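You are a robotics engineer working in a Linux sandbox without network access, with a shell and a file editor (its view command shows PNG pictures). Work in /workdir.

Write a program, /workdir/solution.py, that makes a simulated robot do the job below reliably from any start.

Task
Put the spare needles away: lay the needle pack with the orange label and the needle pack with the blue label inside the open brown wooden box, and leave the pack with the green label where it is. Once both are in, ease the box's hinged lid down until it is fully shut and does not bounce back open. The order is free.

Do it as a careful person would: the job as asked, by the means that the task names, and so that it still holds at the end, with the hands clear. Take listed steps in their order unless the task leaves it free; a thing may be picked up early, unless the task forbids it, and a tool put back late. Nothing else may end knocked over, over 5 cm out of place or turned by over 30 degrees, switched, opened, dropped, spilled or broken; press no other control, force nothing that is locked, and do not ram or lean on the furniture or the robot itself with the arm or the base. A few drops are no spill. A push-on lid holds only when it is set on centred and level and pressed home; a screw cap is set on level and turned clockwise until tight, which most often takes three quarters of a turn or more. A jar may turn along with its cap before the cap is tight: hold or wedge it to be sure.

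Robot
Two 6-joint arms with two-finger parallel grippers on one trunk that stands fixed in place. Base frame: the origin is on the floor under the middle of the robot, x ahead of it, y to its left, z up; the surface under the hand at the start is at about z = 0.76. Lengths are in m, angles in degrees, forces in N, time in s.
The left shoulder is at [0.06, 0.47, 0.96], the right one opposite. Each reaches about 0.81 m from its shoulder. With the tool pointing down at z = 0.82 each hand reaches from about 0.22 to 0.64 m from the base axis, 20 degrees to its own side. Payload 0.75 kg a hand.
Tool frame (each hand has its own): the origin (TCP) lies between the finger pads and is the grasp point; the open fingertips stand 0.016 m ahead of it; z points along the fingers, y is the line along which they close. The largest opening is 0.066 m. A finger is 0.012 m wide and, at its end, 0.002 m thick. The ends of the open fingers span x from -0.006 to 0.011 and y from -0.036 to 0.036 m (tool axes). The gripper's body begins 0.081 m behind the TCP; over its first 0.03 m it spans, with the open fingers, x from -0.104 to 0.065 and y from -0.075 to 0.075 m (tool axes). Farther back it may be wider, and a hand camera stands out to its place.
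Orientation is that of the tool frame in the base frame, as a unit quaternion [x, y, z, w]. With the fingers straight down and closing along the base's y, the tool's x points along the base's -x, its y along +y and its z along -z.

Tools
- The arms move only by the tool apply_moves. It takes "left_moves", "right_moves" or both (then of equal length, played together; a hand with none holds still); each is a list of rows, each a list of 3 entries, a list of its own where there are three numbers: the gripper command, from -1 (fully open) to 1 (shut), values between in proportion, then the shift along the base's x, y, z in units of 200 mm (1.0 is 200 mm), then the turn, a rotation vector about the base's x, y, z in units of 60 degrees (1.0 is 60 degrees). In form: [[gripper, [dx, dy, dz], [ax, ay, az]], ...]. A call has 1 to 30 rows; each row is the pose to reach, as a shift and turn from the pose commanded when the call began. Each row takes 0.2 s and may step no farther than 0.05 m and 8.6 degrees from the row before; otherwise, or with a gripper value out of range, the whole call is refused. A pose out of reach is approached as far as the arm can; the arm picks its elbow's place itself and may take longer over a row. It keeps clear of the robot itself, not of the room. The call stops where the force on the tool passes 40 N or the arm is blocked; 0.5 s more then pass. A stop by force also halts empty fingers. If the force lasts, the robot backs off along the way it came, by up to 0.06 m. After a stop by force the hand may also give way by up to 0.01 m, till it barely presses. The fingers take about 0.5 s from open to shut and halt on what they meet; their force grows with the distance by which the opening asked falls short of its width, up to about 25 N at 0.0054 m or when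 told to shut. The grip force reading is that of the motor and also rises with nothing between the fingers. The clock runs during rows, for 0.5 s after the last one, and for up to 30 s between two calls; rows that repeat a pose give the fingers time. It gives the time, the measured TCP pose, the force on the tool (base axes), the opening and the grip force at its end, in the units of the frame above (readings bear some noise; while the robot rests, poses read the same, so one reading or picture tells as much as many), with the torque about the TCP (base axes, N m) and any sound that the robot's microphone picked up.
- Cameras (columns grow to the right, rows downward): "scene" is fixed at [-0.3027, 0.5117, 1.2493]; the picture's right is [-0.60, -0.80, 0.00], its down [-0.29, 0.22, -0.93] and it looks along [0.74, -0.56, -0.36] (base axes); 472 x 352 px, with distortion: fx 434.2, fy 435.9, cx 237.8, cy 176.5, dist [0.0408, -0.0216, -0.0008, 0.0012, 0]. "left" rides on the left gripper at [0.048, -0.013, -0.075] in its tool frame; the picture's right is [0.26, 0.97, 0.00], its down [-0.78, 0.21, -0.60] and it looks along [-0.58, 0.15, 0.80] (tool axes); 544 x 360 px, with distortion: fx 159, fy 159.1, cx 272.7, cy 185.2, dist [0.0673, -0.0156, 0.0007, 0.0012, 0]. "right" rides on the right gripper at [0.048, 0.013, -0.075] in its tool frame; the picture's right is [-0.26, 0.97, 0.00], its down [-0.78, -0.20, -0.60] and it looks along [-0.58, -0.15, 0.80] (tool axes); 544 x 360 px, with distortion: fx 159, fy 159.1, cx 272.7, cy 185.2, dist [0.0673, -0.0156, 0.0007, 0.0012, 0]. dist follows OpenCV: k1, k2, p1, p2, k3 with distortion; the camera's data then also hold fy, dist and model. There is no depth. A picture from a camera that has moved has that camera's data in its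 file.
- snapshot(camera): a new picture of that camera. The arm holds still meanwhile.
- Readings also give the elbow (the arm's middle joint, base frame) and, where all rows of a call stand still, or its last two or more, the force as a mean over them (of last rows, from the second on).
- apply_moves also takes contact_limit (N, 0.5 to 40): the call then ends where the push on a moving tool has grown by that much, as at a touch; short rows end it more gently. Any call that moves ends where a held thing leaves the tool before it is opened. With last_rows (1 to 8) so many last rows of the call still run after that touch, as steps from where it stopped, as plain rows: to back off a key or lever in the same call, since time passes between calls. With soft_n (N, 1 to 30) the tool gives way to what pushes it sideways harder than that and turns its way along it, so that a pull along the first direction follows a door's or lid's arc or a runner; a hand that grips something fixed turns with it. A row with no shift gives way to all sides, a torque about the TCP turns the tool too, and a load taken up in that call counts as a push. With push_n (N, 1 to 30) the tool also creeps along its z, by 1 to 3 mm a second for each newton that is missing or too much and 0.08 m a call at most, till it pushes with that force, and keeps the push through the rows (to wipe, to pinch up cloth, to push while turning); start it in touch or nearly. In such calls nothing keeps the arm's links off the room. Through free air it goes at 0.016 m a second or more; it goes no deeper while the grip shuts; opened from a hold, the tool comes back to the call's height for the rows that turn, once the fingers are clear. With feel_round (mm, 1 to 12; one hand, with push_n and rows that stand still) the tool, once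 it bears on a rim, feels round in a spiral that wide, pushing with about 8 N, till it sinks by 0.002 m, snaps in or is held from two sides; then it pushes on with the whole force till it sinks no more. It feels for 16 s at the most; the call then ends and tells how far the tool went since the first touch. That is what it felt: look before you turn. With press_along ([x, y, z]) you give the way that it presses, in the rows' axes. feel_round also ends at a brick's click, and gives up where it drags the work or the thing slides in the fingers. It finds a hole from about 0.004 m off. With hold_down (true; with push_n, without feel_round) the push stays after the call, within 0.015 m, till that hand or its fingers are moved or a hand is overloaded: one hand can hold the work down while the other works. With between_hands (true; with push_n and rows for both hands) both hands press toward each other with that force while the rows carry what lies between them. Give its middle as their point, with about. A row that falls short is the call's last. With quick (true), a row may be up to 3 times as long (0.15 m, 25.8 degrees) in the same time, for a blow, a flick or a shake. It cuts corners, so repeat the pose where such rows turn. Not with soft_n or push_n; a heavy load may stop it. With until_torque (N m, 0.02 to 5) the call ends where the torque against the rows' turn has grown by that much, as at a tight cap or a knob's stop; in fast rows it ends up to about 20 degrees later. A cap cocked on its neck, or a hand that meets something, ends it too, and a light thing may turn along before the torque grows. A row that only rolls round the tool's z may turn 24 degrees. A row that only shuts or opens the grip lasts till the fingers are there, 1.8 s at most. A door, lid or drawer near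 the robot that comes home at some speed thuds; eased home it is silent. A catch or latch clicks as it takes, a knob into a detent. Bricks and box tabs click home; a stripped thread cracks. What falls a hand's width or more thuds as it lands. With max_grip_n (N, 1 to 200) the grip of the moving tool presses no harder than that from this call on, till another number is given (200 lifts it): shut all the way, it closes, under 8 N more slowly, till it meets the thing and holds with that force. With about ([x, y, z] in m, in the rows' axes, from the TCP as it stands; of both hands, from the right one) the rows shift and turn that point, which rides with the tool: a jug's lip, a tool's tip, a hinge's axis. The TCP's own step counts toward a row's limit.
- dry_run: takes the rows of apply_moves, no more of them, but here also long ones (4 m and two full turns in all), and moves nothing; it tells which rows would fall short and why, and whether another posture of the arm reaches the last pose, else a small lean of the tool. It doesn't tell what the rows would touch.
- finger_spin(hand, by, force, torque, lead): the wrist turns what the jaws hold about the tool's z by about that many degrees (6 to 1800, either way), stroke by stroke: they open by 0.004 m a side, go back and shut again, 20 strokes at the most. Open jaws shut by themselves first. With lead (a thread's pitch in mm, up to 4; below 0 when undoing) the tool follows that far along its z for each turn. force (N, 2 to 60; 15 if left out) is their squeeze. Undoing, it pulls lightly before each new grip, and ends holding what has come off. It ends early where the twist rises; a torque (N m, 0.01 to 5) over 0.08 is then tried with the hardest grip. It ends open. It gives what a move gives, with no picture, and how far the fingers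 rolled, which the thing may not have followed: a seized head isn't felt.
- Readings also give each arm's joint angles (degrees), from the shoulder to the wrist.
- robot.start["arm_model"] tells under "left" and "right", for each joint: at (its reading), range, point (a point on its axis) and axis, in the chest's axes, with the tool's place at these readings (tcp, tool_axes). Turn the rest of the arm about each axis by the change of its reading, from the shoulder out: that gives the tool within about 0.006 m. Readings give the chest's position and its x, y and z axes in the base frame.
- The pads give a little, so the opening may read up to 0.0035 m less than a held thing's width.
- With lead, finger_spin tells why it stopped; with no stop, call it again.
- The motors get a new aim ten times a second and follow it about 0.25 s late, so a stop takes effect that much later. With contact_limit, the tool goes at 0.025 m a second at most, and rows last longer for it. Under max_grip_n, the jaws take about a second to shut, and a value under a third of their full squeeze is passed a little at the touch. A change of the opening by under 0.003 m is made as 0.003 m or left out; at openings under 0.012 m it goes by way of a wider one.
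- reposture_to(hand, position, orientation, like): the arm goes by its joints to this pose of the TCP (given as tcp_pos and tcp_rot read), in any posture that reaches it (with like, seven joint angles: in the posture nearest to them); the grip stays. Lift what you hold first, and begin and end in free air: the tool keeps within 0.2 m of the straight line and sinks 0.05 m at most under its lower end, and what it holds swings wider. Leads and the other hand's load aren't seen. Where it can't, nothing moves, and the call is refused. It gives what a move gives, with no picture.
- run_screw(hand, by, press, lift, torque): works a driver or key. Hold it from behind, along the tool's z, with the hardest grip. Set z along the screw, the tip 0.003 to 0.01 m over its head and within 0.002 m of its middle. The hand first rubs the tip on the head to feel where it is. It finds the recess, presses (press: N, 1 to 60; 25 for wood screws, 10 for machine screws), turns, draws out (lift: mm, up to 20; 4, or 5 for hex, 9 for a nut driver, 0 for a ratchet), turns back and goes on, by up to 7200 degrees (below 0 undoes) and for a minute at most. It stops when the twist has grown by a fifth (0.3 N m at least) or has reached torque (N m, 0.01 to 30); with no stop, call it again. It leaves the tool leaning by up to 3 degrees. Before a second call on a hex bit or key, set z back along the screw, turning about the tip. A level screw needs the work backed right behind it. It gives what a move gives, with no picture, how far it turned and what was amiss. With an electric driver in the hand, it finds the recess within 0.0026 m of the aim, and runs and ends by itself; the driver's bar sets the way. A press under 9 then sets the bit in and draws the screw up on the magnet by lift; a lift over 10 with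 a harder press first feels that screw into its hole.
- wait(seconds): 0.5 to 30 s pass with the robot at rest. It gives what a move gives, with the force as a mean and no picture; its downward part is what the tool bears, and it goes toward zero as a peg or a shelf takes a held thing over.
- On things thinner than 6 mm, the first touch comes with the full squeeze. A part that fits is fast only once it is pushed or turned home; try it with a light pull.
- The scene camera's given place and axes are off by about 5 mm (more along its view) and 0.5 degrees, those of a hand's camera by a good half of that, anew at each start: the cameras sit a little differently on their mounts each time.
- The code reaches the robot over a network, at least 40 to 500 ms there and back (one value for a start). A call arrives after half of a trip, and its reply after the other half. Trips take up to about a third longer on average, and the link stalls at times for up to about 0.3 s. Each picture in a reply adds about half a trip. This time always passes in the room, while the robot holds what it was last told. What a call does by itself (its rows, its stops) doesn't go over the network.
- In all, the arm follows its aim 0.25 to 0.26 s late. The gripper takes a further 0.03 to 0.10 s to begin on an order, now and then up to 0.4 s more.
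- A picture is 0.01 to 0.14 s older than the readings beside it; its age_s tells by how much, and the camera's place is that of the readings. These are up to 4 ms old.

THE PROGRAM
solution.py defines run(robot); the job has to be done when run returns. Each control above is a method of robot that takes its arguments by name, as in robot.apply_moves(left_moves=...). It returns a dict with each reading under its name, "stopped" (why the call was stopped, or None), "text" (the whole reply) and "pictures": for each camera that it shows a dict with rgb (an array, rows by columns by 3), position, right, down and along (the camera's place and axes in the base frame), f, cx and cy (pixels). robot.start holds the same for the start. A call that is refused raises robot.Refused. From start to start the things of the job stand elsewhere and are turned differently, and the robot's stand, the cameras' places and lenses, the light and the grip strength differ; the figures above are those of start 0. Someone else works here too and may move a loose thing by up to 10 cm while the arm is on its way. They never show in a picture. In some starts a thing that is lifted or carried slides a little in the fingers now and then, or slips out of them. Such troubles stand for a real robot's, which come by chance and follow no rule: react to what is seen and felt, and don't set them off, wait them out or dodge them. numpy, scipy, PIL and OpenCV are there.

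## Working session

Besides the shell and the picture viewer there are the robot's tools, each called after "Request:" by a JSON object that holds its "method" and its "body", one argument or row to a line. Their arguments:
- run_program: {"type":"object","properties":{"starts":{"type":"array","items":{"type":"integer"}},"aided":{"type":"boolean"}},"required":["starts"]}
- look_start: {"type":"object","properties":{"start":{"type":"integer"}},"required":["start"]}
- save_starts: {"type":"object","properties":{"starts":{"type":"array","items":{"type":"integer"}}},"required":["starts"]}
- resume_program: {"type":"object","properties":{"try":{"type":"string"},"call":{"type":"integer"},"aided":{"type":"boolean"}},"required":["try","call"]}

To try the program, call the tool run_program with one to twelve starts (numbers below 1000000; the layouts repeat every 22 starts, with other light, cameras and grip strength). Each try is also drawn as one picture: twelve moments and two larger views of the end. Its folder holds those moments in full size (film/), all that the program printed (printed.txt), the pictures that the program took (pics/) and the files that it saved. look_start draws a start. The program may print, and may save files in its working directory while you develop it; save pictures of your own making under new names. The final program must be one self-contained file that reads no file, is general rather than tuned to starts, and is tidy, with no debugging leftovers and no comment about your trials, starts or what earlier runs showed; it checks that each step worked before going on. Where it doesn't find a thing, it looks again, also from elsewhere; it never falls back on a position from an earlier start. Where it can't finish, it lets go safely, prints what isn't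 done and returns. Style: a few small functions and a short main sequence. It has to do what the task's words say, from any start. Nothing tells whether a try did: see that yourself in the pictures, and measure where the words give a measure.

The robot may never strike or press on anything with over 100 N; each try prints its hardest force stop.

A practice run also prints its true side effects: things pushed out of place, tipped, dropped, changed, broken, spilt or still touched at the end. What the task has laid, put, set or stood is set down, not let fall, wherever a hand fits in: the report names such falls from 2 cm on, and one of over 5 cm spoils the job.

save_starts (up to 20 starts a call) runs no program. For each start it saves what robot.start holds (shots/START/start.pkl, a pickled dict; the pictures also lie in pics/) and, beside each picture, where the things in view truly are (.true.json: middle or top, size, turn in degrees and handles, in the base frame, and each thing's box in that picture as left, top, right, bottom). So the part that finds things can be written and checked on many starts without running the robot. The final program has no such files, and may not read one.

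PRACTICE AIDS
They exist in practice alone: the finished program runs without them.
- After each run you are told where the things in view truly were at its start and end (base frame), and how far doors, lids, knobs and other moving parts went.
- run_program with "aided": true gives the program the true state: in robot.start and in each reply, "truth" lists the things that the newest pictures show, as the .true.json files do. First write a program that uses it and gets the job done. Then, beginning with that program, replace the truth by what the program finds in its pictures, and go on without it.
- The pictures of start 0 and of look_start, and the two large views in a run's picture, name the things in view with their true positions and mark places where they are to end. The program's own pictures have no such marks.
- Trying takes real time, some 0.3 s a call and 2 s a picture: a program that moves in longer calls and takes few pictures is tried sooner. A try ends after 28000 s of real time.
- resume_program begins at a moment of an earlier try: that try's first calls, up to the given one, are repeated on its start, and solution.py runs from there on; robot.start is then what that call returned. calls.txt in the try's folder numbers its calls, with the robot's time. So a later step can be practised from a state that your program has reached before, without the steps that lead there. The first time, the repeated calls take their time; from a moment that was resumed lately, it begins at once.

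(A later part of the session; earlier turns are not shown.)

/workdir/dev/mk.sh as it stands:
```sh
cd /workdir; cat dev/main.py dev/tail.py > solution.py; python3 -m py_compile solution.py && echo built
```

```bash
cd /workdir && cat dev/sim.py; cat dev/brief.py; cat dev/looks.py; cat dev/data.py
```

```text
# kinematic dry simulation of the whole program with perfect sight
import sys, time, pickle
import main as S, numpy as np, data
from main import *
from multiprocessing import Pool
ST=pickle.load(open('shots/0/start.pkl','rb'))
Arm.calibrate=lambda s,p: None
def play(L,verbose=False):
    class Fake: start=dict(ST); Refused=KeyError
    out=[]; worst=[]; ctx={}
    def setq(A,q):
        R=A.fk(q); A.reading=dict(A.reading,**{A.side+'_tcp_pos':R[:3,3],A.side+'_tcp_rot':Rotation.from_matrix(R[:3,:3]).as_quat(),A.side+'_wrist_force':[0,0,0],'stopped':None})
    def follow(A,goals,pace=1):
        W=ctx['W']; qs=np.vstack([np.linspace(a,b,4)[1:] for a,b in zip([A.joints(),*goals],goals)])
        lim=np.maximum(A.LIMITS[0]-qs,qs-A.LIMITS[1]).max(); P=A.fk(qs)[:,:3,3]
        if pace==1:
            c=A.clearance(qs,max(A.gap(),A.opening),W.blocks()+GROUND,A.load).min(); ln=norm(np.diff(P,axis=0),axis=1).sum()
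            worst.append((c,lim))
            if A.load is not None: out.append(f"(c{c*1000:.0f} L{ln*100:.0f} z{(P[:,2].max()-TABLE)*100:.0f} x{P[:,0].min()*100:.0f} t{abs(qs[-1]-qs[0])[5]:.0f})")
            elif c<.015: out.append(f"(free c{c*1000:.0f})")
        if lim>1: out.append(f"LIM{lim:.0f}")
        setq(A,goals[-1]); return True
    def grip(A,opening,force=0):
        A.opening=opening; g=opening
        if opening==0: g=ctx.get('w',.014); ctx['w']=.014
        A.reading=dict(A.reading,**{A.side+'_finger_gap':g})
    def look(W,arm,names,centre,reach=0):
        ctx['W']=W
        for n,v in L.items():
            if n not in W.known: W.state[W.PARTS[n]]=v; W.known.add(n)
        return set(names)
    pc,ps,wi=ORIG
    def plan_carry(W,c):
        r=pc(W,c)
        if not r: return r
        ctx['w']=width(r[1]); out.append(f"{c[0]}:{r[0].side[0]}{'X' if ctx['w']>.05 else ''}{np.degrees(np.arccos(-r[1][2,2])):.0f}"+(' RELAY' if r[2] is S.relay_spots else '')); return r
    def plan_swing(W):
        r=ps(W); out.append(f"lid {r[0].side[0]} {r[1]}"); return r
    def set_down(A,tool):
        W=ctx['W']; out.append(f'<{1000*A.clearance(A.ik(tool),A.gap()+.01,W.blocks()):.0f}>'); return SD(A,tool)
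    S.set_down=set_down
    def init(W,robot): wi(W,robot); ctx['W']=W
    S.plan_carry,S.plan_swing,World.__init__=plan_carry,plan_swing,init
    Arm.follow,Arm.grip,World.look,Arm.send=follow,grip,look,lambda A,*a,**k:setattr(A,'heard','click')
    S.print=lambda *a: out.append('FAIL '+' '.join(map(str,a)))
    S.run(Fake); return out
SD=S.set_down
ORIG=S.plan_carry,S.plan_swing,World.__init__
def one(s):
    t0=time.process_time(); out=play(data.layout(s)); return f"{s} {time.process_time()-t0:.0f}s "+' '.join(out)
if __name__=='__main__':
    for r in Pool(2).map(one,[int(a) for a in sys.argv[1:]] or range(22),1): print(r)
# one line per run: the main events
import sys, glob, re
for pat in sys.argv[1:]:
  for f in sorted(glob.glob(f'runs/{pat}*/log.txt'),key=lambda f:int(re.search(r'start(\d+)',f)[1])):
    out=[]
    for l in open(f):
        l=l.rstrip()
        if l.startswith('> stow'): out.append('\n   '+l[7:].upper())
        elif l.startswith('> shut'): out.append('\n   LID')
        elif l.startswith('> find'): out.append('f')
        elif l.startswith('  LOOK'):
            m=re.match(r'  LOOK#(\d+) (\w).*seen=\[(.*?)\]',l); out.append(f"{m[1]}{m[2]}:"+''.join({'box':'X','blue':'b','orange':'o','green':'g'}[n] for n in re.findall(r'\w+',m[3])))
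        elif l.startswith('< plan_carry'): out.append('['+l.split()[2][0]+(' cross' if 'w=0.05' in l else '')+(' RELAY' if 'relay' in l else '')+']')
        elif l.startswith('< plan_swing'): out.append(l[13:].replace(', ',','))
        elif l.startswith('< lay'): out.append('laid' if 'True' in l else 'LOST')
        elif l.startswith('< pick'): out.append('got' if 'True' in l else 'MISS')
        elif 'TEXT' in l: out.append('<'+l.split('TEXT ')[1].split('; the comm')[0][:110]+'>')
        elif l.startswith('Traceback'): out.append('CRASH')
        elif l.startswith('!'): out.append(l)
    print(f.split('/')[1],' '.join(out),open(f.replace('log.txt','printed.txt')).read().strip()[-300:])
# python3 dev/looks.py RUN i j k ... [c=3] [s=1] [raw]: the looks of a run with the estimate drawn in
import sys, pickle, glob, cv2, numpy as np, geo
from main import *
Arm.calibrate0=Arm.calibrate; Arm.calibrate=lambda s,p: None
ST=pickle.load(open('shots/0/start.pkl','rb'))
def load(run):
    return pickle.load(open(glob.glob(f'runs/{run}*/log.pkl')[0],'rb'))
def restore(D,i,when='after'):
    L=D['log'][i]
    class Fake:
        start=dict(L['reading'],arm_model=D['model'],pictures=dict(left=L['pic'],right=L['pic']))
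        snapshot=staticmethod(lambda camera: dict(pictures={camera:L['pic']}))
    W=World(Fake); s=L[when]; W.state[:]=s['state']; W.covariance=s['covariance'].copy(); W.known=set(s['known']); W.stowed=dict(s['stowed'])
    A=W.arms[L['side']=='right']; A.load=L['load']; A.slip=L['slip']; P=Picture(L['pic'],A); P.mount=L['slip']@P.mount
    return W,A,P,L
def draw(P,E,im,sc,col=(0,255,255)):
    Q=np.linspace(E[:,0],E[:,1],16,axis=1).reshape(-1,3)
    for u in (P.pixels(Q)+.5)*sc-.5:
        if abs(u).max()<5000: cv2.circle(im,tuple(np.int32(u*16)),7,col,-1,cv2.LINE_AA,4)
def render(D,i,sc=1,raw=False):
    W,A,P,L=restore(D,i); im=cv2.resize((255*(P.rgb[:,:,::-1]/255.)**.7).astype(np.uint8),None,fx=sc,fy=sc,interpolation=cv2.INTER_CUBIC); T=inv(A.tool())
    if not raw:
        for n in W.known: draw(P,box_edges(T@W.pose(n),W.lid()) if n=='box' else pack_edges(T@W.pose(n)),im,sc,(0,255,255) if n in L['seen'] else (0,0,255))
        if A.load is not None: draw(P,pack_edges(A.load),im,sc,(255,0,255))
    cv2.putText(im,f"#{i} {L['side']} t={L['t']:.0f}",(5,im.shape[0]-8),0,.6,(0,255,255),2); return im
if __name__=='__main__':
    o=dict(a.split('=') for a in sys.argv[2:] if '=' in a); ims=[]; D=load(sys.argv[1])
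    for a in sys.argv[2:]:
        if a.startswith('@'): D=load(a[1:])
        elif a.lstrip('-').isdigit(): ims.append(render(D,int(a),float(o.get('s',1)),'raw' in sys.argv))
    cv2.imwrite('dev/a.png',geo.grid(ims,int(o.get('c',3))))
import pickle, numpy as np, glob, geo
from core0 import frame, TABLE
def things(truth):
    out={}
    b=[t for t in truth if t['name']=='needle box' and 'centre' in t]
    if b: out['box']=np.array([*b[0]['centre'][:2],b[0]['yaw']])
    P=sorted([t for t in truth if t['name']=='needle pack'],key=lambda t:t['centre'][1])
    if len(P)==3:
        for n,t in zip(('green','orange','blue'),P): out[n]=np.array([*t['centre'][:2],t['yaw']])
    return out
def layout(s):
    s%=22; th=geo.truth_of(s)+(geo.truth_of(s+22) if s<18 else [])
    return things(list({(t['name'],tuple(np.round(t.get('centre',t.get('top')),2))):t for t in th}.values()))
def starts():
    for s in range(40):
        st=pickle.load(open(f'shots/{s}/start.pkl','rb'))
        for side in('left','right'): yield dict(name=f'{s}{side[0]}',s=s,side=side,pic=st['pictures'][side],reading=st,truth=layout(s),tag='start')
def logs():
    for s in (0,4,12,18):
        D=pickle.load(open(f'runs/007_start{s}/log.pkl','rb'))
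        for L in D['log']: yield dict(L,name=f"{s}{L['side'][0]} {L['tag']}",s=s,truth=things(D['truth']))
if __name__=='__main__':
    for s in range(22): print(s,{k:list(map(float,v)) for k,v in layout(s).items()})
```

```bash
cd /workdir && bash dev/mk.sh
```

```text
built
```

Request:
{"method": "run_program", "body": {
  "starts": [0,3,5,12]
}}

```text
start 0: the program ran to its end; ended at 223 s after 86 calls; force stops 0; side effects: none; picture: runs/012_start0/film.png
truly, at the start (base frame, m): needle pack middle [0.317, -0.122, 0.763], turned -21.0 degrees; needle box top [0.38, 0.077, 0.766], turned 165.0 degrees; needle pack middle [0.355, 0.206, 0.763], turned 127.0 degrees; needle box lid middle [0.361, 0.009, 0.864], turned to 100.0 degrees (shut 0.0, open 100.0); needle box middle [0.38, 0.077, 0.782], turned 165.0 degrees; needle pack middle [0.385, -0.252, 0.763], turned -90.0 degrees; fabric offcut middle [0.595, 0.322, 0.761], its own corners [[0.547, 0.332, 0.761], [0.551, 0.308, 0.761], [0.643, 0.313, 0.761], [0.638, 0.338, 0.761]], 100% lying open; fabric offcut middle [0.594, 0.361, 0.761], its own corners [[0.55, 0.383, 0.761], [0.548, 0.359, 0.761], [0.638, 0.341, 0.761], [0.64, 0.365, 0.761]], 100% lying open; jersey swatch middle [0.59, 0.244, 0.76], its own corners [[0.525, 0.285, 0.76], [0.529, 0.2, 0.76], [0.654, 0.204, 0.76], [0.65, 0.288, 0.76]], 100% lying open; woven swatch middle [0.59, 0.019, 0.761], its own corners [[0.524, 0.059, 0.761], [0.53, -0.026, 0.761], [0.655, -0.02, 0.761], [0.649, 0.064, 0.761]], 100% lying open; woven swatch middle [0.595, 0.134, 0.761], its own corners [[0.536, 0.183, 0.761], [0.529, 0.099, 0.761], [0.653, 0.085, 0.761], [0.66, 0.169, 0.761]], 100% lying open; tailors chalk middle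 [0.702, 0.296, 0.763], turned -60.0 degrees; tailors chalk middle [0.703, 0.235, 0.763], turned -90.0 degrees; needle air button middle [0.746, -0.24, 0.983], slid to -0.0 (shut 0.0, open 0.003); striped fabric middle [0.667, 0.586, 0.773], its own corners [[0.543, 0.731, 0.773], [0.546, 0.457, 0.775], [0.774, 0.45, 0.773], [0.77, 0.723, 0.773]], 100% lying open; tweezers middle [0.688, 0.08, 0.764], turned -90.0 degrees
truly, at the end (base frame, m): needle box top [0.38, 0.081, 0.766], turned 162.0 degrees; needle box lid middle [0.382, 0.085, 0.81], turned to -0.0 degrees (shut 0.0, open 100.0); needle pack middle [0.385, -0.252, 0.763], turned -90.0 degrees; fabric offcut middle [0.594, 0.361, 0.761], its own corners [[0.55, 0.383, 0.761], [0.548, 0.359, 0.761], [0.638, 0.341, 0.761], [0.64, 0.365, 0.761]], 100% lying open; fabric offcut middle [0.595, 0.322, 0.761], its own corners [[0.547, 0.332, 0.761], [0.551, 0.308, 0.761], [0.643, 0.313, 0.761], [0.638, 0.338, 0.761]], 100% lying open; yellow tension dial middle [0.741, -0.425, 1.026], turned to -0.0 degrees (shut -60.0, open 60.0); green tension dial middle [0.741, -0.398, 1.026], turned to -0.0 degrees (shut -60.0, open 60.0); blue tension dial middle [0.741, -0.451, 1.026], turned to -0.0 degrees (shut -60.0, open 60.0); red tension dial middle [0.741, -0.372, 1.026], turned to -0.0 degrees (shut -60.0, open 60.0); pedal middle [0.592, -0.6, 0.797], turned to -0.0 degrees (shut 0.0, open 12.0); jersey swatch middle [0.59, 0.244, 0.76], its own corners [[0.525, 0.285, 0.76], [0.529, 0.2, 0.76], [0.654, 0.204, 0.76], [0.65, 0.288, 0.76]], 100% lying open; needle box middle [0.38, 0.081, 0.782], turned 162.0 degrees; foot control middle [0.592, -0.6, 0.769], turned -90.0 degrees; front cover middle [0.667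, -0.43, 0.786], turned to 90.0 degrees (shut 0.0, open 90.0)
truly, parts that move: needle box lid turns from 0 (shut) to 100 (open) degrees: 100 at the start, -0 to 100 on the way, -0 at the end; needle air button slides from 0 (shut) to 3 (open) mm: -0 at the start, -0 to -0 on the way, -0 at the end; pedal turns from 0 (shut) to 12 (open) degrees: -0 at the start, -0 to -0 on the way, -0 at the end; yellow tension dial turns from -60 (shut) to 60 (open) degrees: -0 at the start, -0 to -0 on the way, -0 at the end; blue tension dial turns from -60 (shut) to 60 (open) degrees: -0 at the start, -0 to -0 on the way, -0 at the end; green tension dial turns from -60 (shut) to 60 (open) degrees: -0 at the start, -0 to -0 on the way, -0 at the end; red tension dial turns from -60 (shut) to 60 (open) degrees: -0 at the start, -0 to -0 on the way, -0 at the end; tweezer leg turns from 0 (shut) to 5 (open) degrees: -0 at the start, -0 to -0 on the way, -0 at the end

start 3: the program ran to its end; ended at 196 s after 85 calls; force stops 0; side effects: none; picture: runs/012_start3/film.png
truly, at the start (base frame, m): needle pack middle [0.363, -0.139, 0.763], turned 113.0 degrees; needle box top [0.432, 0.055, 0.766], turned 0.0 degrees; needle pack middle [0.308, 0.371, 0.763], turned -169.0 degrees; needle box lid middle [0.432, 0.126, 0.864], turned to 100.0 degrees (shut 0.0, open 100.0); needle pack middle [0.317, -0.2, 0.763], turned -90.0 degrees; needle box middle [0.432, 0.055, 0.782], turned 0.0 degrees; woven swatch middle [0.59, 0.219, 0.761], its own corners [[0.524, 0.259, 0.761], [0.53, 0.174, 0.761], [0.655, 0.18, 0.761], [0.649, 0.264, 0.761]], 100% lying open; woven swatch middle [0.595, 0.334, 0.761], its own corners [[0.536, 0.383, 0.761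], [0.529, 0.299, 0.761], [0.653, 0.285, 0.761], [0.66, 0.369, 0.761]], 100% lying open
truly, at the end (base frame, m): needle box top [0.42, 0.044, 0.766], turned -1.0 degrees; needle box lid middle [0.42, 0.04, 0.81], turned to -0.0 degrees (shut 0.0, open 100.0); needle pack middle [0.317, -0.2, 0.763], turned -90.0 degrees; pedal middle [0.592, -0.4, 0.797], turned to -0.0 degrees (shut 0.0, open 12.0); foot control middle [0.592, -0.4, 0.769], turned -90.0 degrees; serger plug middle [0.585, -0.585, 0.801], turned -90.0 degrees; jersey swatch middle [0.59, 0.444, 0.76], its own corners [[0.525, 0.485, 0.76], [0.529, 0.4, 0.76], [0.654, 0.404, 0.76], [0.65, 0.488, 0.76]], 100% lying open; fabric offcut middle [0.595, 0.522, 0.761], its own corners [[0.547, 0.532, 0.761], [0.551, 0.508, 0.761], [0.643, 0.513, 0.761], [0.638, 0.538, 0.761]], 100% lying open; fabric offcut middle [0.594, 0.561, 0.761], its own corners [[0.55, 0.583, 0.761], [0.548, 0.559, 0.761], [0.638, 0.541, 0.761], [0.64, 0.565, 0.761]], 100% lying open; woven swatch middle [0.59, 0.219, 0.761], its own corners [[0.524, 0.259, 0.761], [0.53, 0.174, 0.761], [0.655, 0.18, 0.761], [0.649, 0.264, 0.761]], 100% lying open
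truly, parts that move: needle box lid turns from 0 (shut) to 100 (open) degrees: 100 at the start, -0 to 100 on the way, -0 at the end; pedal turns from 0 (shut) to 12 (open) degrees: -0 at the start, -0 to -0 on the way, -0 at the end; blue tension dial turns from -60 (shut) to 60 (open) degrees: -0 at the start, -0 to -0 on the way, -0 at the end; needle air button slides from 0 (shut) to 3 (open) mm: -0 at the start, -0 to -0 on the way, -0 at the end; needle bar slides from 0 (shut) to 25 (open) mm: 0 at the start, 0 to 0 on the way, 0 at the end; red tension dial turns from -60 (shut) to 60 (open) degrees: -0 at the start, -0 to -0 on the way, -0 at the end; green tension dial turns from -60 (shut) to 60 (open) degrees: -0 at the start, -0 to -0 on the way, -0 at the end; front cover turns from 0 (shut) to 90 (open) degrees: 90 at the start, 90 to 90 on the way, 90 at the end

start 5: the program ran to its end; ended at 175 s after 76 calls; force stops 0; side effects: none; picture: runs/012_start5/film.png
truly, at the start (base frame, m): needle pack middle [0.444, -0.566, 0.763], turned -102.0 degrees; needle pack middle [0.675, -0.22, 0.763], turned -6.0 degrees; needle box lid middle [0.599, -0.458, 0.864], turned to 100.0 degrees (shut 0.0, open 100.0); needle pack middle [0.39, -0.649, 0.763], turned -135.0 degrees
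truly, at the end (base frame, m): needle box lid middle [0.661, -0.405, 0.81], turned to -0.0 degrees (shut 0.0, open 100.0); needle pack middle [0.39, -0.649, 0.763], turned -135.0 degrees; needle box middle [0.657, -0.407, 0.782], turned 128.0 degrees
truly, parts that move: needle box lid turns from 0 (shut) to 100 (open) degrees: 100 at the start, 0 to 100 on the way, -0 at the end; tweezer leg turns from 0 (shut) to 5 (open) degrees: -0 at the start, -0 to -0 on the way, -0 at the end; needle air button slides from 0 (shut) to 3 (open) mm: -0 at the start, -0 to -0 on the way, -0 at the end; red tension dial turns from -60 (shut) to 60 (open) degrees: -0 at the start, -0 to -0 on the way, -0 at the end; front cover turns from 0 (shut) to 90 (open) degrees: 90 at the start, 90 to 90 on the way, 90 at the end; needle bar slides from 0 (shut) to 25 (open) mm: 0 at the start, 0 to 0 on the way, 0 at the end; presser foot slides from -1 (shut) to 5 (open) mm: -0 at the start, -0 to -0 on the way, -0 at the end; pedal turns from 0 (shut) to 12 (open) degrees: -0 at the start, -0 to -0 on the way, -0 at the end

start 12: the program ran to its end; ended at 210 s after 88 calls; force stops 1, the hardest at 40 N; side effects: none; picture: runs/012_start12/film.png
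truly, at the start (base frame, m): needle pack middle [0.483, -0.207, 0.763], turned 14.0 degrees; needle box top [0.413, -0.021, 0.766], turned 18.0 degrees; needle pack middle [0.488, 0.155, 0.763], turned -70.0 degrees; needle box lid middle [0.391, 0.046, 0.864], turned to 100.0 degrees (shut 0.0, open 100.0); needle box middle [0.413, -0.021, 0.782], turned 18.0 degrees; needle pack middle [0.35, -0.3, 0.763], turned -90.0 degrees; woven swatch middle [0.59, 0.119, 0.761], its own corners [[0.524, 0.159, 0.761], [0.53, 0.074, 0.761], [0.655, 0.08, 0.761], [0.649, 0.164, 0.761]], 100% lying open; woven swatch middle [0.595, 0.234, 0.761], its own corners [[0.536, 0.283, 0.761], [0.529, 0.199, 0.761], [0.653, 0.185, 0.761], [0.66, 0.269, 0.761]], 100% lying open; needle air button middle [0.746, -0.14, 0.983], slid to -0.0 (shut 0.0, open 0.003); red tension dial middle [0.741, -0.272, 1.026], turned to -0.0 degrees (shut -60.0, open 60.0); jersey swatch middle [0.59, 0.344, 0.76], its own corners [[0.525, 0.385, 0.76], [0.529, 0.3, 0.76], [0.654, 0.304, 0.76], [0.65, 0.388, 0.76]], 100% lying open; green tension dial middle [0.741, -0.298, 1.026], turned to -0.0 degrees (shut -60.0, open 60.0); tweezer leg middle [0.682, 0.188, 0.764], turned to -0.0 degrees (shut 0.0, open 5.0); yellow tension dial middle [0.741, -0.325, 1.026], turned to -0.0 degrees (shut -60.0, open 60.0)
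truly, at the end (base frame, m): needle box top [0.414, -0.024, 0.766], turned 18.0 degrees; needle box lid middle [0.415, -0.028, 0.81], turned to -0.0 degrees (shut 0.0, open 100.0); needle pack middle [0.35, -0.3, 0.763], turned -90.0 degrees; pedal middle [0.592, -0.5, 0.797], turned to -0.0 degrees (shut 0.0, open 12.0); foot control middle [0.592, -0.5, 0.769], turned -90.0 degrees; fabric offcut middle [0.595, 0.422, 0.761], its own corners [[0.547, 0.432, 0.761], [0.551, 0.408, 0.761], [0.643, 0.413, 0.761], [0.638, 0.438, 0.761]], 100% lying open; fabric offcut middle [0.594, 0.461, 0.761], its own corners [[0.55, 0.483, 0.761], [0.548, 0.459, 0.761], [0.638, 0.441, 0.761], [0.64, 0.465, 0.761]], 100% lying open; jersey swatch middle [0.59, 0.344, 0.76], its own corners [[0.525, 0.385, 0.76], [0.529, 0.3, 0.76], [0.654, 0.304, 0.76], [0.65, 0.388, 0.76]], 100% lying open; blue tension dial middle [0.741, -0.351, 1.026], turned to -0.0 degrees (shut -60.0, open 60.0); yellow tension dial middle [0.741, -0.325, 1.026], turned to -0.0 degrees (shut -60.0, open 60.0); green tension dial middle [0.741, -0.298, 1.026], turned to -0.0 degrees (shut -60.0, open 60.0); woven swatch middle [0.595, 0.234, 0.761], its own corners [[0.536, 0.283, 0.761], [0.529, 0.199, 0.761], [0.653, 0.185, 0.761], [0.66, 0.269, 0.761]], 100% lying open; red tension dial middle [0.741, -0.272, 1.026], turned to -0.0 degrees (shut -60.0, open 60.0); front cover middle [0.667, -0.33, 0.786], turned to 90.0 degrees (shut 0.0, open 90.0)
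truly, parts that move: needle box lid turns from 0 (shut) to 100 (open) degrees: 100 at the start, -0 to 100 on the way, -0 at the end; needle air button slides from 0 (shut) to 3 (open) mm: -0 at the start, -0 to -0 on the way, -0 at the end; red tension dial turns from -60 (shut) to 60 (open) degrees: -0 at the start, -0 to -0 on the way, -0 at the end; green tension dial turns from -60 (shut) to 60 (open) degrees: -0 at the start, -0 to -0 on the way, -0 at the end; tweezer leg turns from 0 (shut) to 5 (open) degrees: -0 at the start, -0 to -0 on the way, -0 at the end; yellow tension dial turns from -60 (shut) to 60 (open) degrees: -0 at the start, -0 to -0 on the way, -0 at the end; pedal turns from 0 (shut) to 12 (open) degrees: -0 at the start, -0 to -0 on the way, -0 at the end; blue tension dial turns from -60 (shut) to 60 (open) degrees: -0 at the start, -0 to -0 on the way, -0 at the end
```

```bash
cd /workdir && python3 dev/brief.py 012
```

```text
012_start0 f 0l:bX 1l:bXgo 
   ORANGE f 2r:bXgo [l cross] 3l:Xo 4l:Xo got 5l:X laid f 6l:bXgo 
   BLUE f 7l:bX [l] 8l:bX 9l:bX got 10l:X laid f 11l:bXo 
   LID f 12l:bXgo right [0,-15,55,30] 13r: 14r: f 15l:bXgo right [0,-15,55,30] 16r:X 17r:X <stopped in row 15 (right hand): the held thing left the tool> <heard: click> f 18l:Xg 
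012_start3 f 0l:bXo 1l:bXo 
   ORANGE f 2r:Xgo [r] 3r:Xo 4r:Xo got 5r:X laid f 6l:bXo 
   BLUE f 7l:bX [l] 8l:bX 9l:bX got 10l:X laid f 11l:bXo 
   LID f 12l:bXo left [0,0,50,10] 13l:X 14l:X <stopped in row 6 (left hand): the held thing left the tool> <heard: click> f 15l:X 
012_start5 f 0l: 1r:b 2r:Xgo 3r:bX 
   ORANGE f 4r:Xgo [r] 5r:Xo 6r:o got 7r:X laid f 8r:bXo 
   BLUE f 9r:bXo [r cross] 10r:bX 11r:bX got 12r:X laid f 13r:bX 
   LID f 14r:bXo right [0,0,60,20] 15r:X 16r:X <stopped in row 4 (right hand): the held thing left the tool> <heard: click> f 17r:X 
012_start12 f 0l:b 1r:go 2r:o 3l:b 4r:g 5l: 6l: 7r:Xg 8r:Xg 
   ORANGE f 9r:Xgo [r] 10r:o 11r:o got 12r:X laid f 13r:Xgo 
   BLUE f 14l:bX [l] 15l:b 16l:bX got 17l:X laid f <stopped in row 3 (left hand): the force on the tool passed its limit at 40 N (the readings are from after the > 18l:bXo 
   LID f 19l:bXgo left [0,0,50,20] 20l:X 21l:X <heard: click> f 22l:Xg 
```

View /workdir/runs/012_start0/film.png

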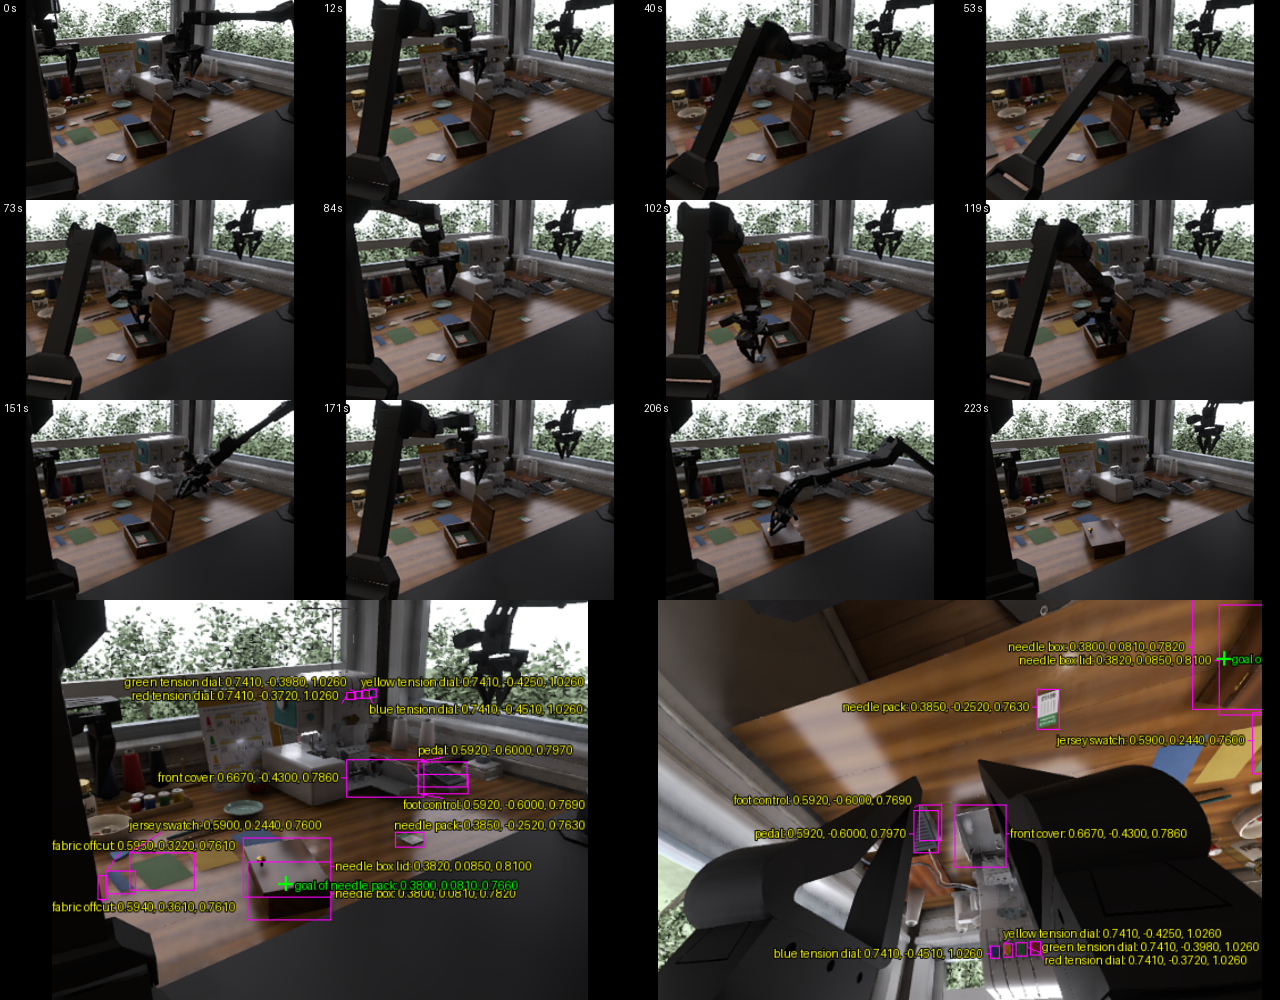

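```bash
cd /workdir && grep -n -A22 "LOOK#17" runs/012_start12/log.txt | cut -c1-260; echo; grep -n -A50 "LOOK#12" runs/012_start0/log.txt | cut -c1-220
```

```text
82:  LOOK#17 left box:0.68 box:0.68 box:0.53 seen=['box'] box=[0.405, -0.023, 17.478] lid=100.0 off=[-0.2, 0.2, -0.7, 0.0, 2.4, 1.8] cpu=0.6
83-    t=146.2 apply_moves l n=7 pos [0.4504, -0.0232, 0.8061] F [4.7, -5.6, 5.0] gap 0.0354 10.0 
84-    t=147.6 apply_moves l n=4 pos [0.4499, -0.0219, 0.7905] F [-17.0, 24.0, 4.7] gap 0.0354 9.6 
85-< lay True
86-> let_go left
87-    t=148.9 apply_moves l n=3 pos [0.4493, -0.0217, 0.7869] F [-11.6, 17.6, 4.2] gap 0.0465 0.1 
88-    t=150.5 apply_moves l n=5 pos [0.4493, -0.0242, 0.8425] F [-1.9, 2.8, -8.7] gap 0.0465 0.1 
89-> find blue
90-    t=151.9 apply_moves l n=3 pos [0.4502, -0.0264, 0.8513] F [15.4, -22.9, -2.0] gap 0.066 0.0 
91-    t=153.9 apply_moves l n=25 pos [0.449, -0.0236, 0.8615] F [-19.7, 28.8, -2.0] gap 0.066 0.0 
92-      TEXT stopped in row 3 (left hand): the force on the tool passed its limit at 40 N (the readings are from after the stop); the commanded pose is now the measured one
93-  LOOK#18 left box:0.69 box:0.69 box:0.57 orange:1.14 blue:0.99 seen=['blue', 'box', 'orange'] blue=[0.447, -0.016, 213.08] box=[0.405, -0.023, 17.443] orange=[0.38, -0.031, 16.519] lid=99.9 off=[-0.3, 0.2, -0.8, 0.3, 2.6, 1.7] cpu=2.0
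94-> shut_lid
95-> find box
96-    t=162.7 apply_moves l n=25 pos [0.3289, -0.0062, 0.9747] F [7.5, -12.5, -2.4] gap 0.066 0.0 
97-  LOOK#19 left box:0.68 box:0.54 box:0.67 orange:0.99 blue:1.05 green:0.75 seen=['blue', 'box', 'green', 'orange'] blue=[0.447, -0.016, 212.95] box=[0.405, -0.024, 17.213] green=[0.339, -0.302, 269.963] orange=[0.38, -0.031, 16.407] lid=100.0 off=[-0.3, 0.5
98-> plan_swing
99-< plan_swing left [0, 0, 50, 20]
100-> take_knob left
101-    t=169.6 apply_moves l n=3 pos [0.3279, -0.0056, 0.9769] F [6.4, -12.7, -0.5] gap 0.0361 0.0 
102-    t=177.1 apply_moves l n=29 pos [0.3686, 0.1311, 0.9541] F [13.1, -10.0, -2.4] gap 0.0361 0.0 
103-  LOOK#20 left box:0.74 seen=['box'] box=[0.404, -0.023, 17.521] lid=100.2 off=[-0.1, -0.6, 0.3, 0.3, 2.0, 1.3] cpu=0.2
104-    t=179.4 apply_moves l n=7 pos [0.3756, 0.0962, 0.9283] F [-10.0, 10.2, 3.8] gap 0.0361 0.1 

80:  LOOK#12 left box:0.67 box:0.67 box:0.55 box:0.37 box:0.44 orange:1.03 blue:1.02 green:0.79 seen=['blue', 'box', 'green', 'orange'] blue=[0.338, 0.087, 166.013] box=[0.378, 0.078, -195.123] green=[0.388, -0.257, 269.
81-> plan_swing
82-< plan_swing right [0, -15, 55, 30]
83-> take_knob right
84-    t=141.6 apply_moves r n=3 pos [0.3261, -0.4124, 1.0443] F [2.2, 0.3, 0.1] gap 0.0357 0.0 
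85-    t=145.6 apply_moves l n=17 pos [0.3344, 0.4226, 1.0473] F [13.7, -4.5, 6.3] gap 0.0659 0.0 
86-    t=150.7 apply_moves r n=22 pos [0.3767, -0.0906, 0.9337] F [4.2, 1.2, 5.8] gap 0.0357 0.1 
87-  LOOK#13 right box:0.37 box:0.28 seen=[] lid=99.4 off=[2.2, -0.4, -2.1, -5.2, 2.8, 1.6] cpu=0.4
88-    t=153.0 apply_moves r n=6 pos [0.3745, -0.0613, 0.9151] F [-9.8, -10.6, 3.1] gap 0.0357 0.1 
89-  LOOK#14 right box:0.38 box:0.25 seen=[] lid=99.4 off=[2.2, -0.4, -2.1, -5.2, 2.8, 1.6] cpu=0.3
90-    t=155.2 apply_moves r n=5 pos [0.376, -0.0357, 0.8961] F [-9.9, -11.9, 4.0] gap 0.0357 0.1 
91-    t=158.4 apply_moves r n=3 pos [0.3769, -0.0346, 0.8972] F [-6.7, -6.6, 4.1] gap 0.0 0.1 
92-< take_knob False
93-> let_go right
94-    t=159.8 apply_moves r n=3 pos [0.3771, -0.0344, 0.8974] F [-1.8, -2.0, 3.0] gap 0.036 0.1 
95-    t=161.5 apply_moves r n=5 pos [0.3701, -0.0828, 0.9284] F [10.8, 10.5, -5.4] gap 0.036 0.1 
96-> find box
97-    t=166.6 apply_moves r n=22 pos [0.3326, -0.4172, 1.041] F [0.7, 1.5, -8.4] gap 0.036 0.1 
98-    t=170.6 apply_moves l n=17 pos [0.3443, 0.0733, 1.0059] F [-13.4, 20.7, -8.2] gap 0.0659 0.2 
99-  LOOK#15 left box:0.67 box:0.54 box:0.66 box:0.36 box:0.34 orange:1.03 blue:1.00 green:0.79 seen=['blue', 'box', 'green', 'orange'] blue=[0.337, 0.088, 165.183] box=[0.378, 0.078, -195.117] green=[0.387, -0.256, 269.
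100-> plan_swing
101-< plan_swing right [0, -15, 55, 30]
102-> take_knob right
103-    t=178.6 apply_moves l n=17 pos [0.3341, 0.4189, 1.0477] F [14.2, -3.9, 6.6] gap 0.0659 0.1 
104-    t=183.7 apply_moves r n=22 pos [0.3712, -0.0914, 0.9368] F [3.3, 1.4, 6.1] gap 0.036 0.0 
105-  LOOK#16 right box:0.71 seen=['box'] box=[0.377, 0.08, -194.893] lid=99.7 off=[1.6, 0.4, -0.7, -5.5, 0.2, 1.7] cpu=0.2
106-    t=186.2 apply_moves r n=7 pos [0.3687, -0.047, 0.934] F [-9.1, -9.8, 2.5] gap 0.036 0.0 
107-  LOOK#17 right box:0.72 seen=['box'] box=[0.376, 0.078, -194.816] lid=99.7 off=[2.2, -0.3, 0.2, -5.6, -0.9, 2.9] cpu=0.2
108-    t=188.2 apply_moves r n=5 pos [0.3714, -0.0242, 0.9165] F [-10.4, -10.9, 3.0] gap 0.036 0.0 
109-    t=190.8 apply_moves r n=3 pos [0.3717, -0.0227, 0.9168] F [-7.6, -7.8, 4.2] gap 0.0157 4.5 
110-< take_knob True
111-> ease_down right
112-    t=194.8 apply_moves r n=30 pos [0.3752, 0.0344, 0.9168] F [-4.4, -4.9, -2.0] gap 0.0136 2.0 
113-      TEXT stopped in row 15 (right hand): the held thing left the tool; the commanded pose is now the measured one
114-    t=200.2 apply_moves r n=23 pos [0.3959, 0.1109, 0.8381] F [-1.4, -3.7, 3.3] gap 0.0158 2.6 
115-< ease_down True
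116-    t=201.4 apply_moves r n=3 pos [0.3963, 0.1118, 0.8378] F [5.5, 8.1, 5.3] gap 0.0158 2.3 
117-    t=202.6 apply_moves r n=3 pos [0.3966, 0.1121, 0.8368] F [-14.2, -24.1, 4.5] gap 0.0158 2.4 
118-    t=203.9 apply_moves r n=3 pos [0.3971, 0.1128, 0.8336] F [13.5, 20.5, 6.0] gap 0.0158 2.4 {'heard': 'click'}
119-      TEXT heard: click
120-> let_go right
121-    t=205.5 apply_moves r n=3 pos [0.3938, 0.1141, 0.8334] F [-0.3, -1.4, 3.3] gap 0.0357 0.2 
122-    t=207.1 apply_moves r n=5 pos [0.3809, 0.079, 0.8695] F [14.0, 22.1, -2.1] gap 0.0358 0.0 
123-> find box
124-    t=213.0 apply_moves r n=26 pos [0.3244, -0.4106, 1.0668] F [13.2, 2.9, 5.2] gap 0.0358 0.0 
125-    t=217.1 apply_moves l n=17 pos [0.347, 0.0736, 1.0059] F [-13.5, 19.7, -8.4] gap 0.0659 0.1 
126-  LOOK#18 left box:0.66 box:0.37 box:0.38 green:0.79 seen=['box', 'green'] box=[0.379, 0.08, -197.101] green=[0.388, -0.257, 270.047] lid=0.0 off=[0.4, 0.1, -1.1, -0.7, 2.5, 1.6] cpu=2.1
127-    t=223.3 apply_moves l n=17 pos [0.3312, 0.4209, 1.0451] F [14.0, -4.1, 5.6] gap 0.0659 0.0 
```

```bash
cd /workdir && export OMP_NUM_THREADS=1 OPENBLAS_NUM_THREADS=1 && python3 dev/looks.py 012_start0 13 14 16 17 @012_start12 15 16 17 18 6 c=3
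```

```text
(no output)
```

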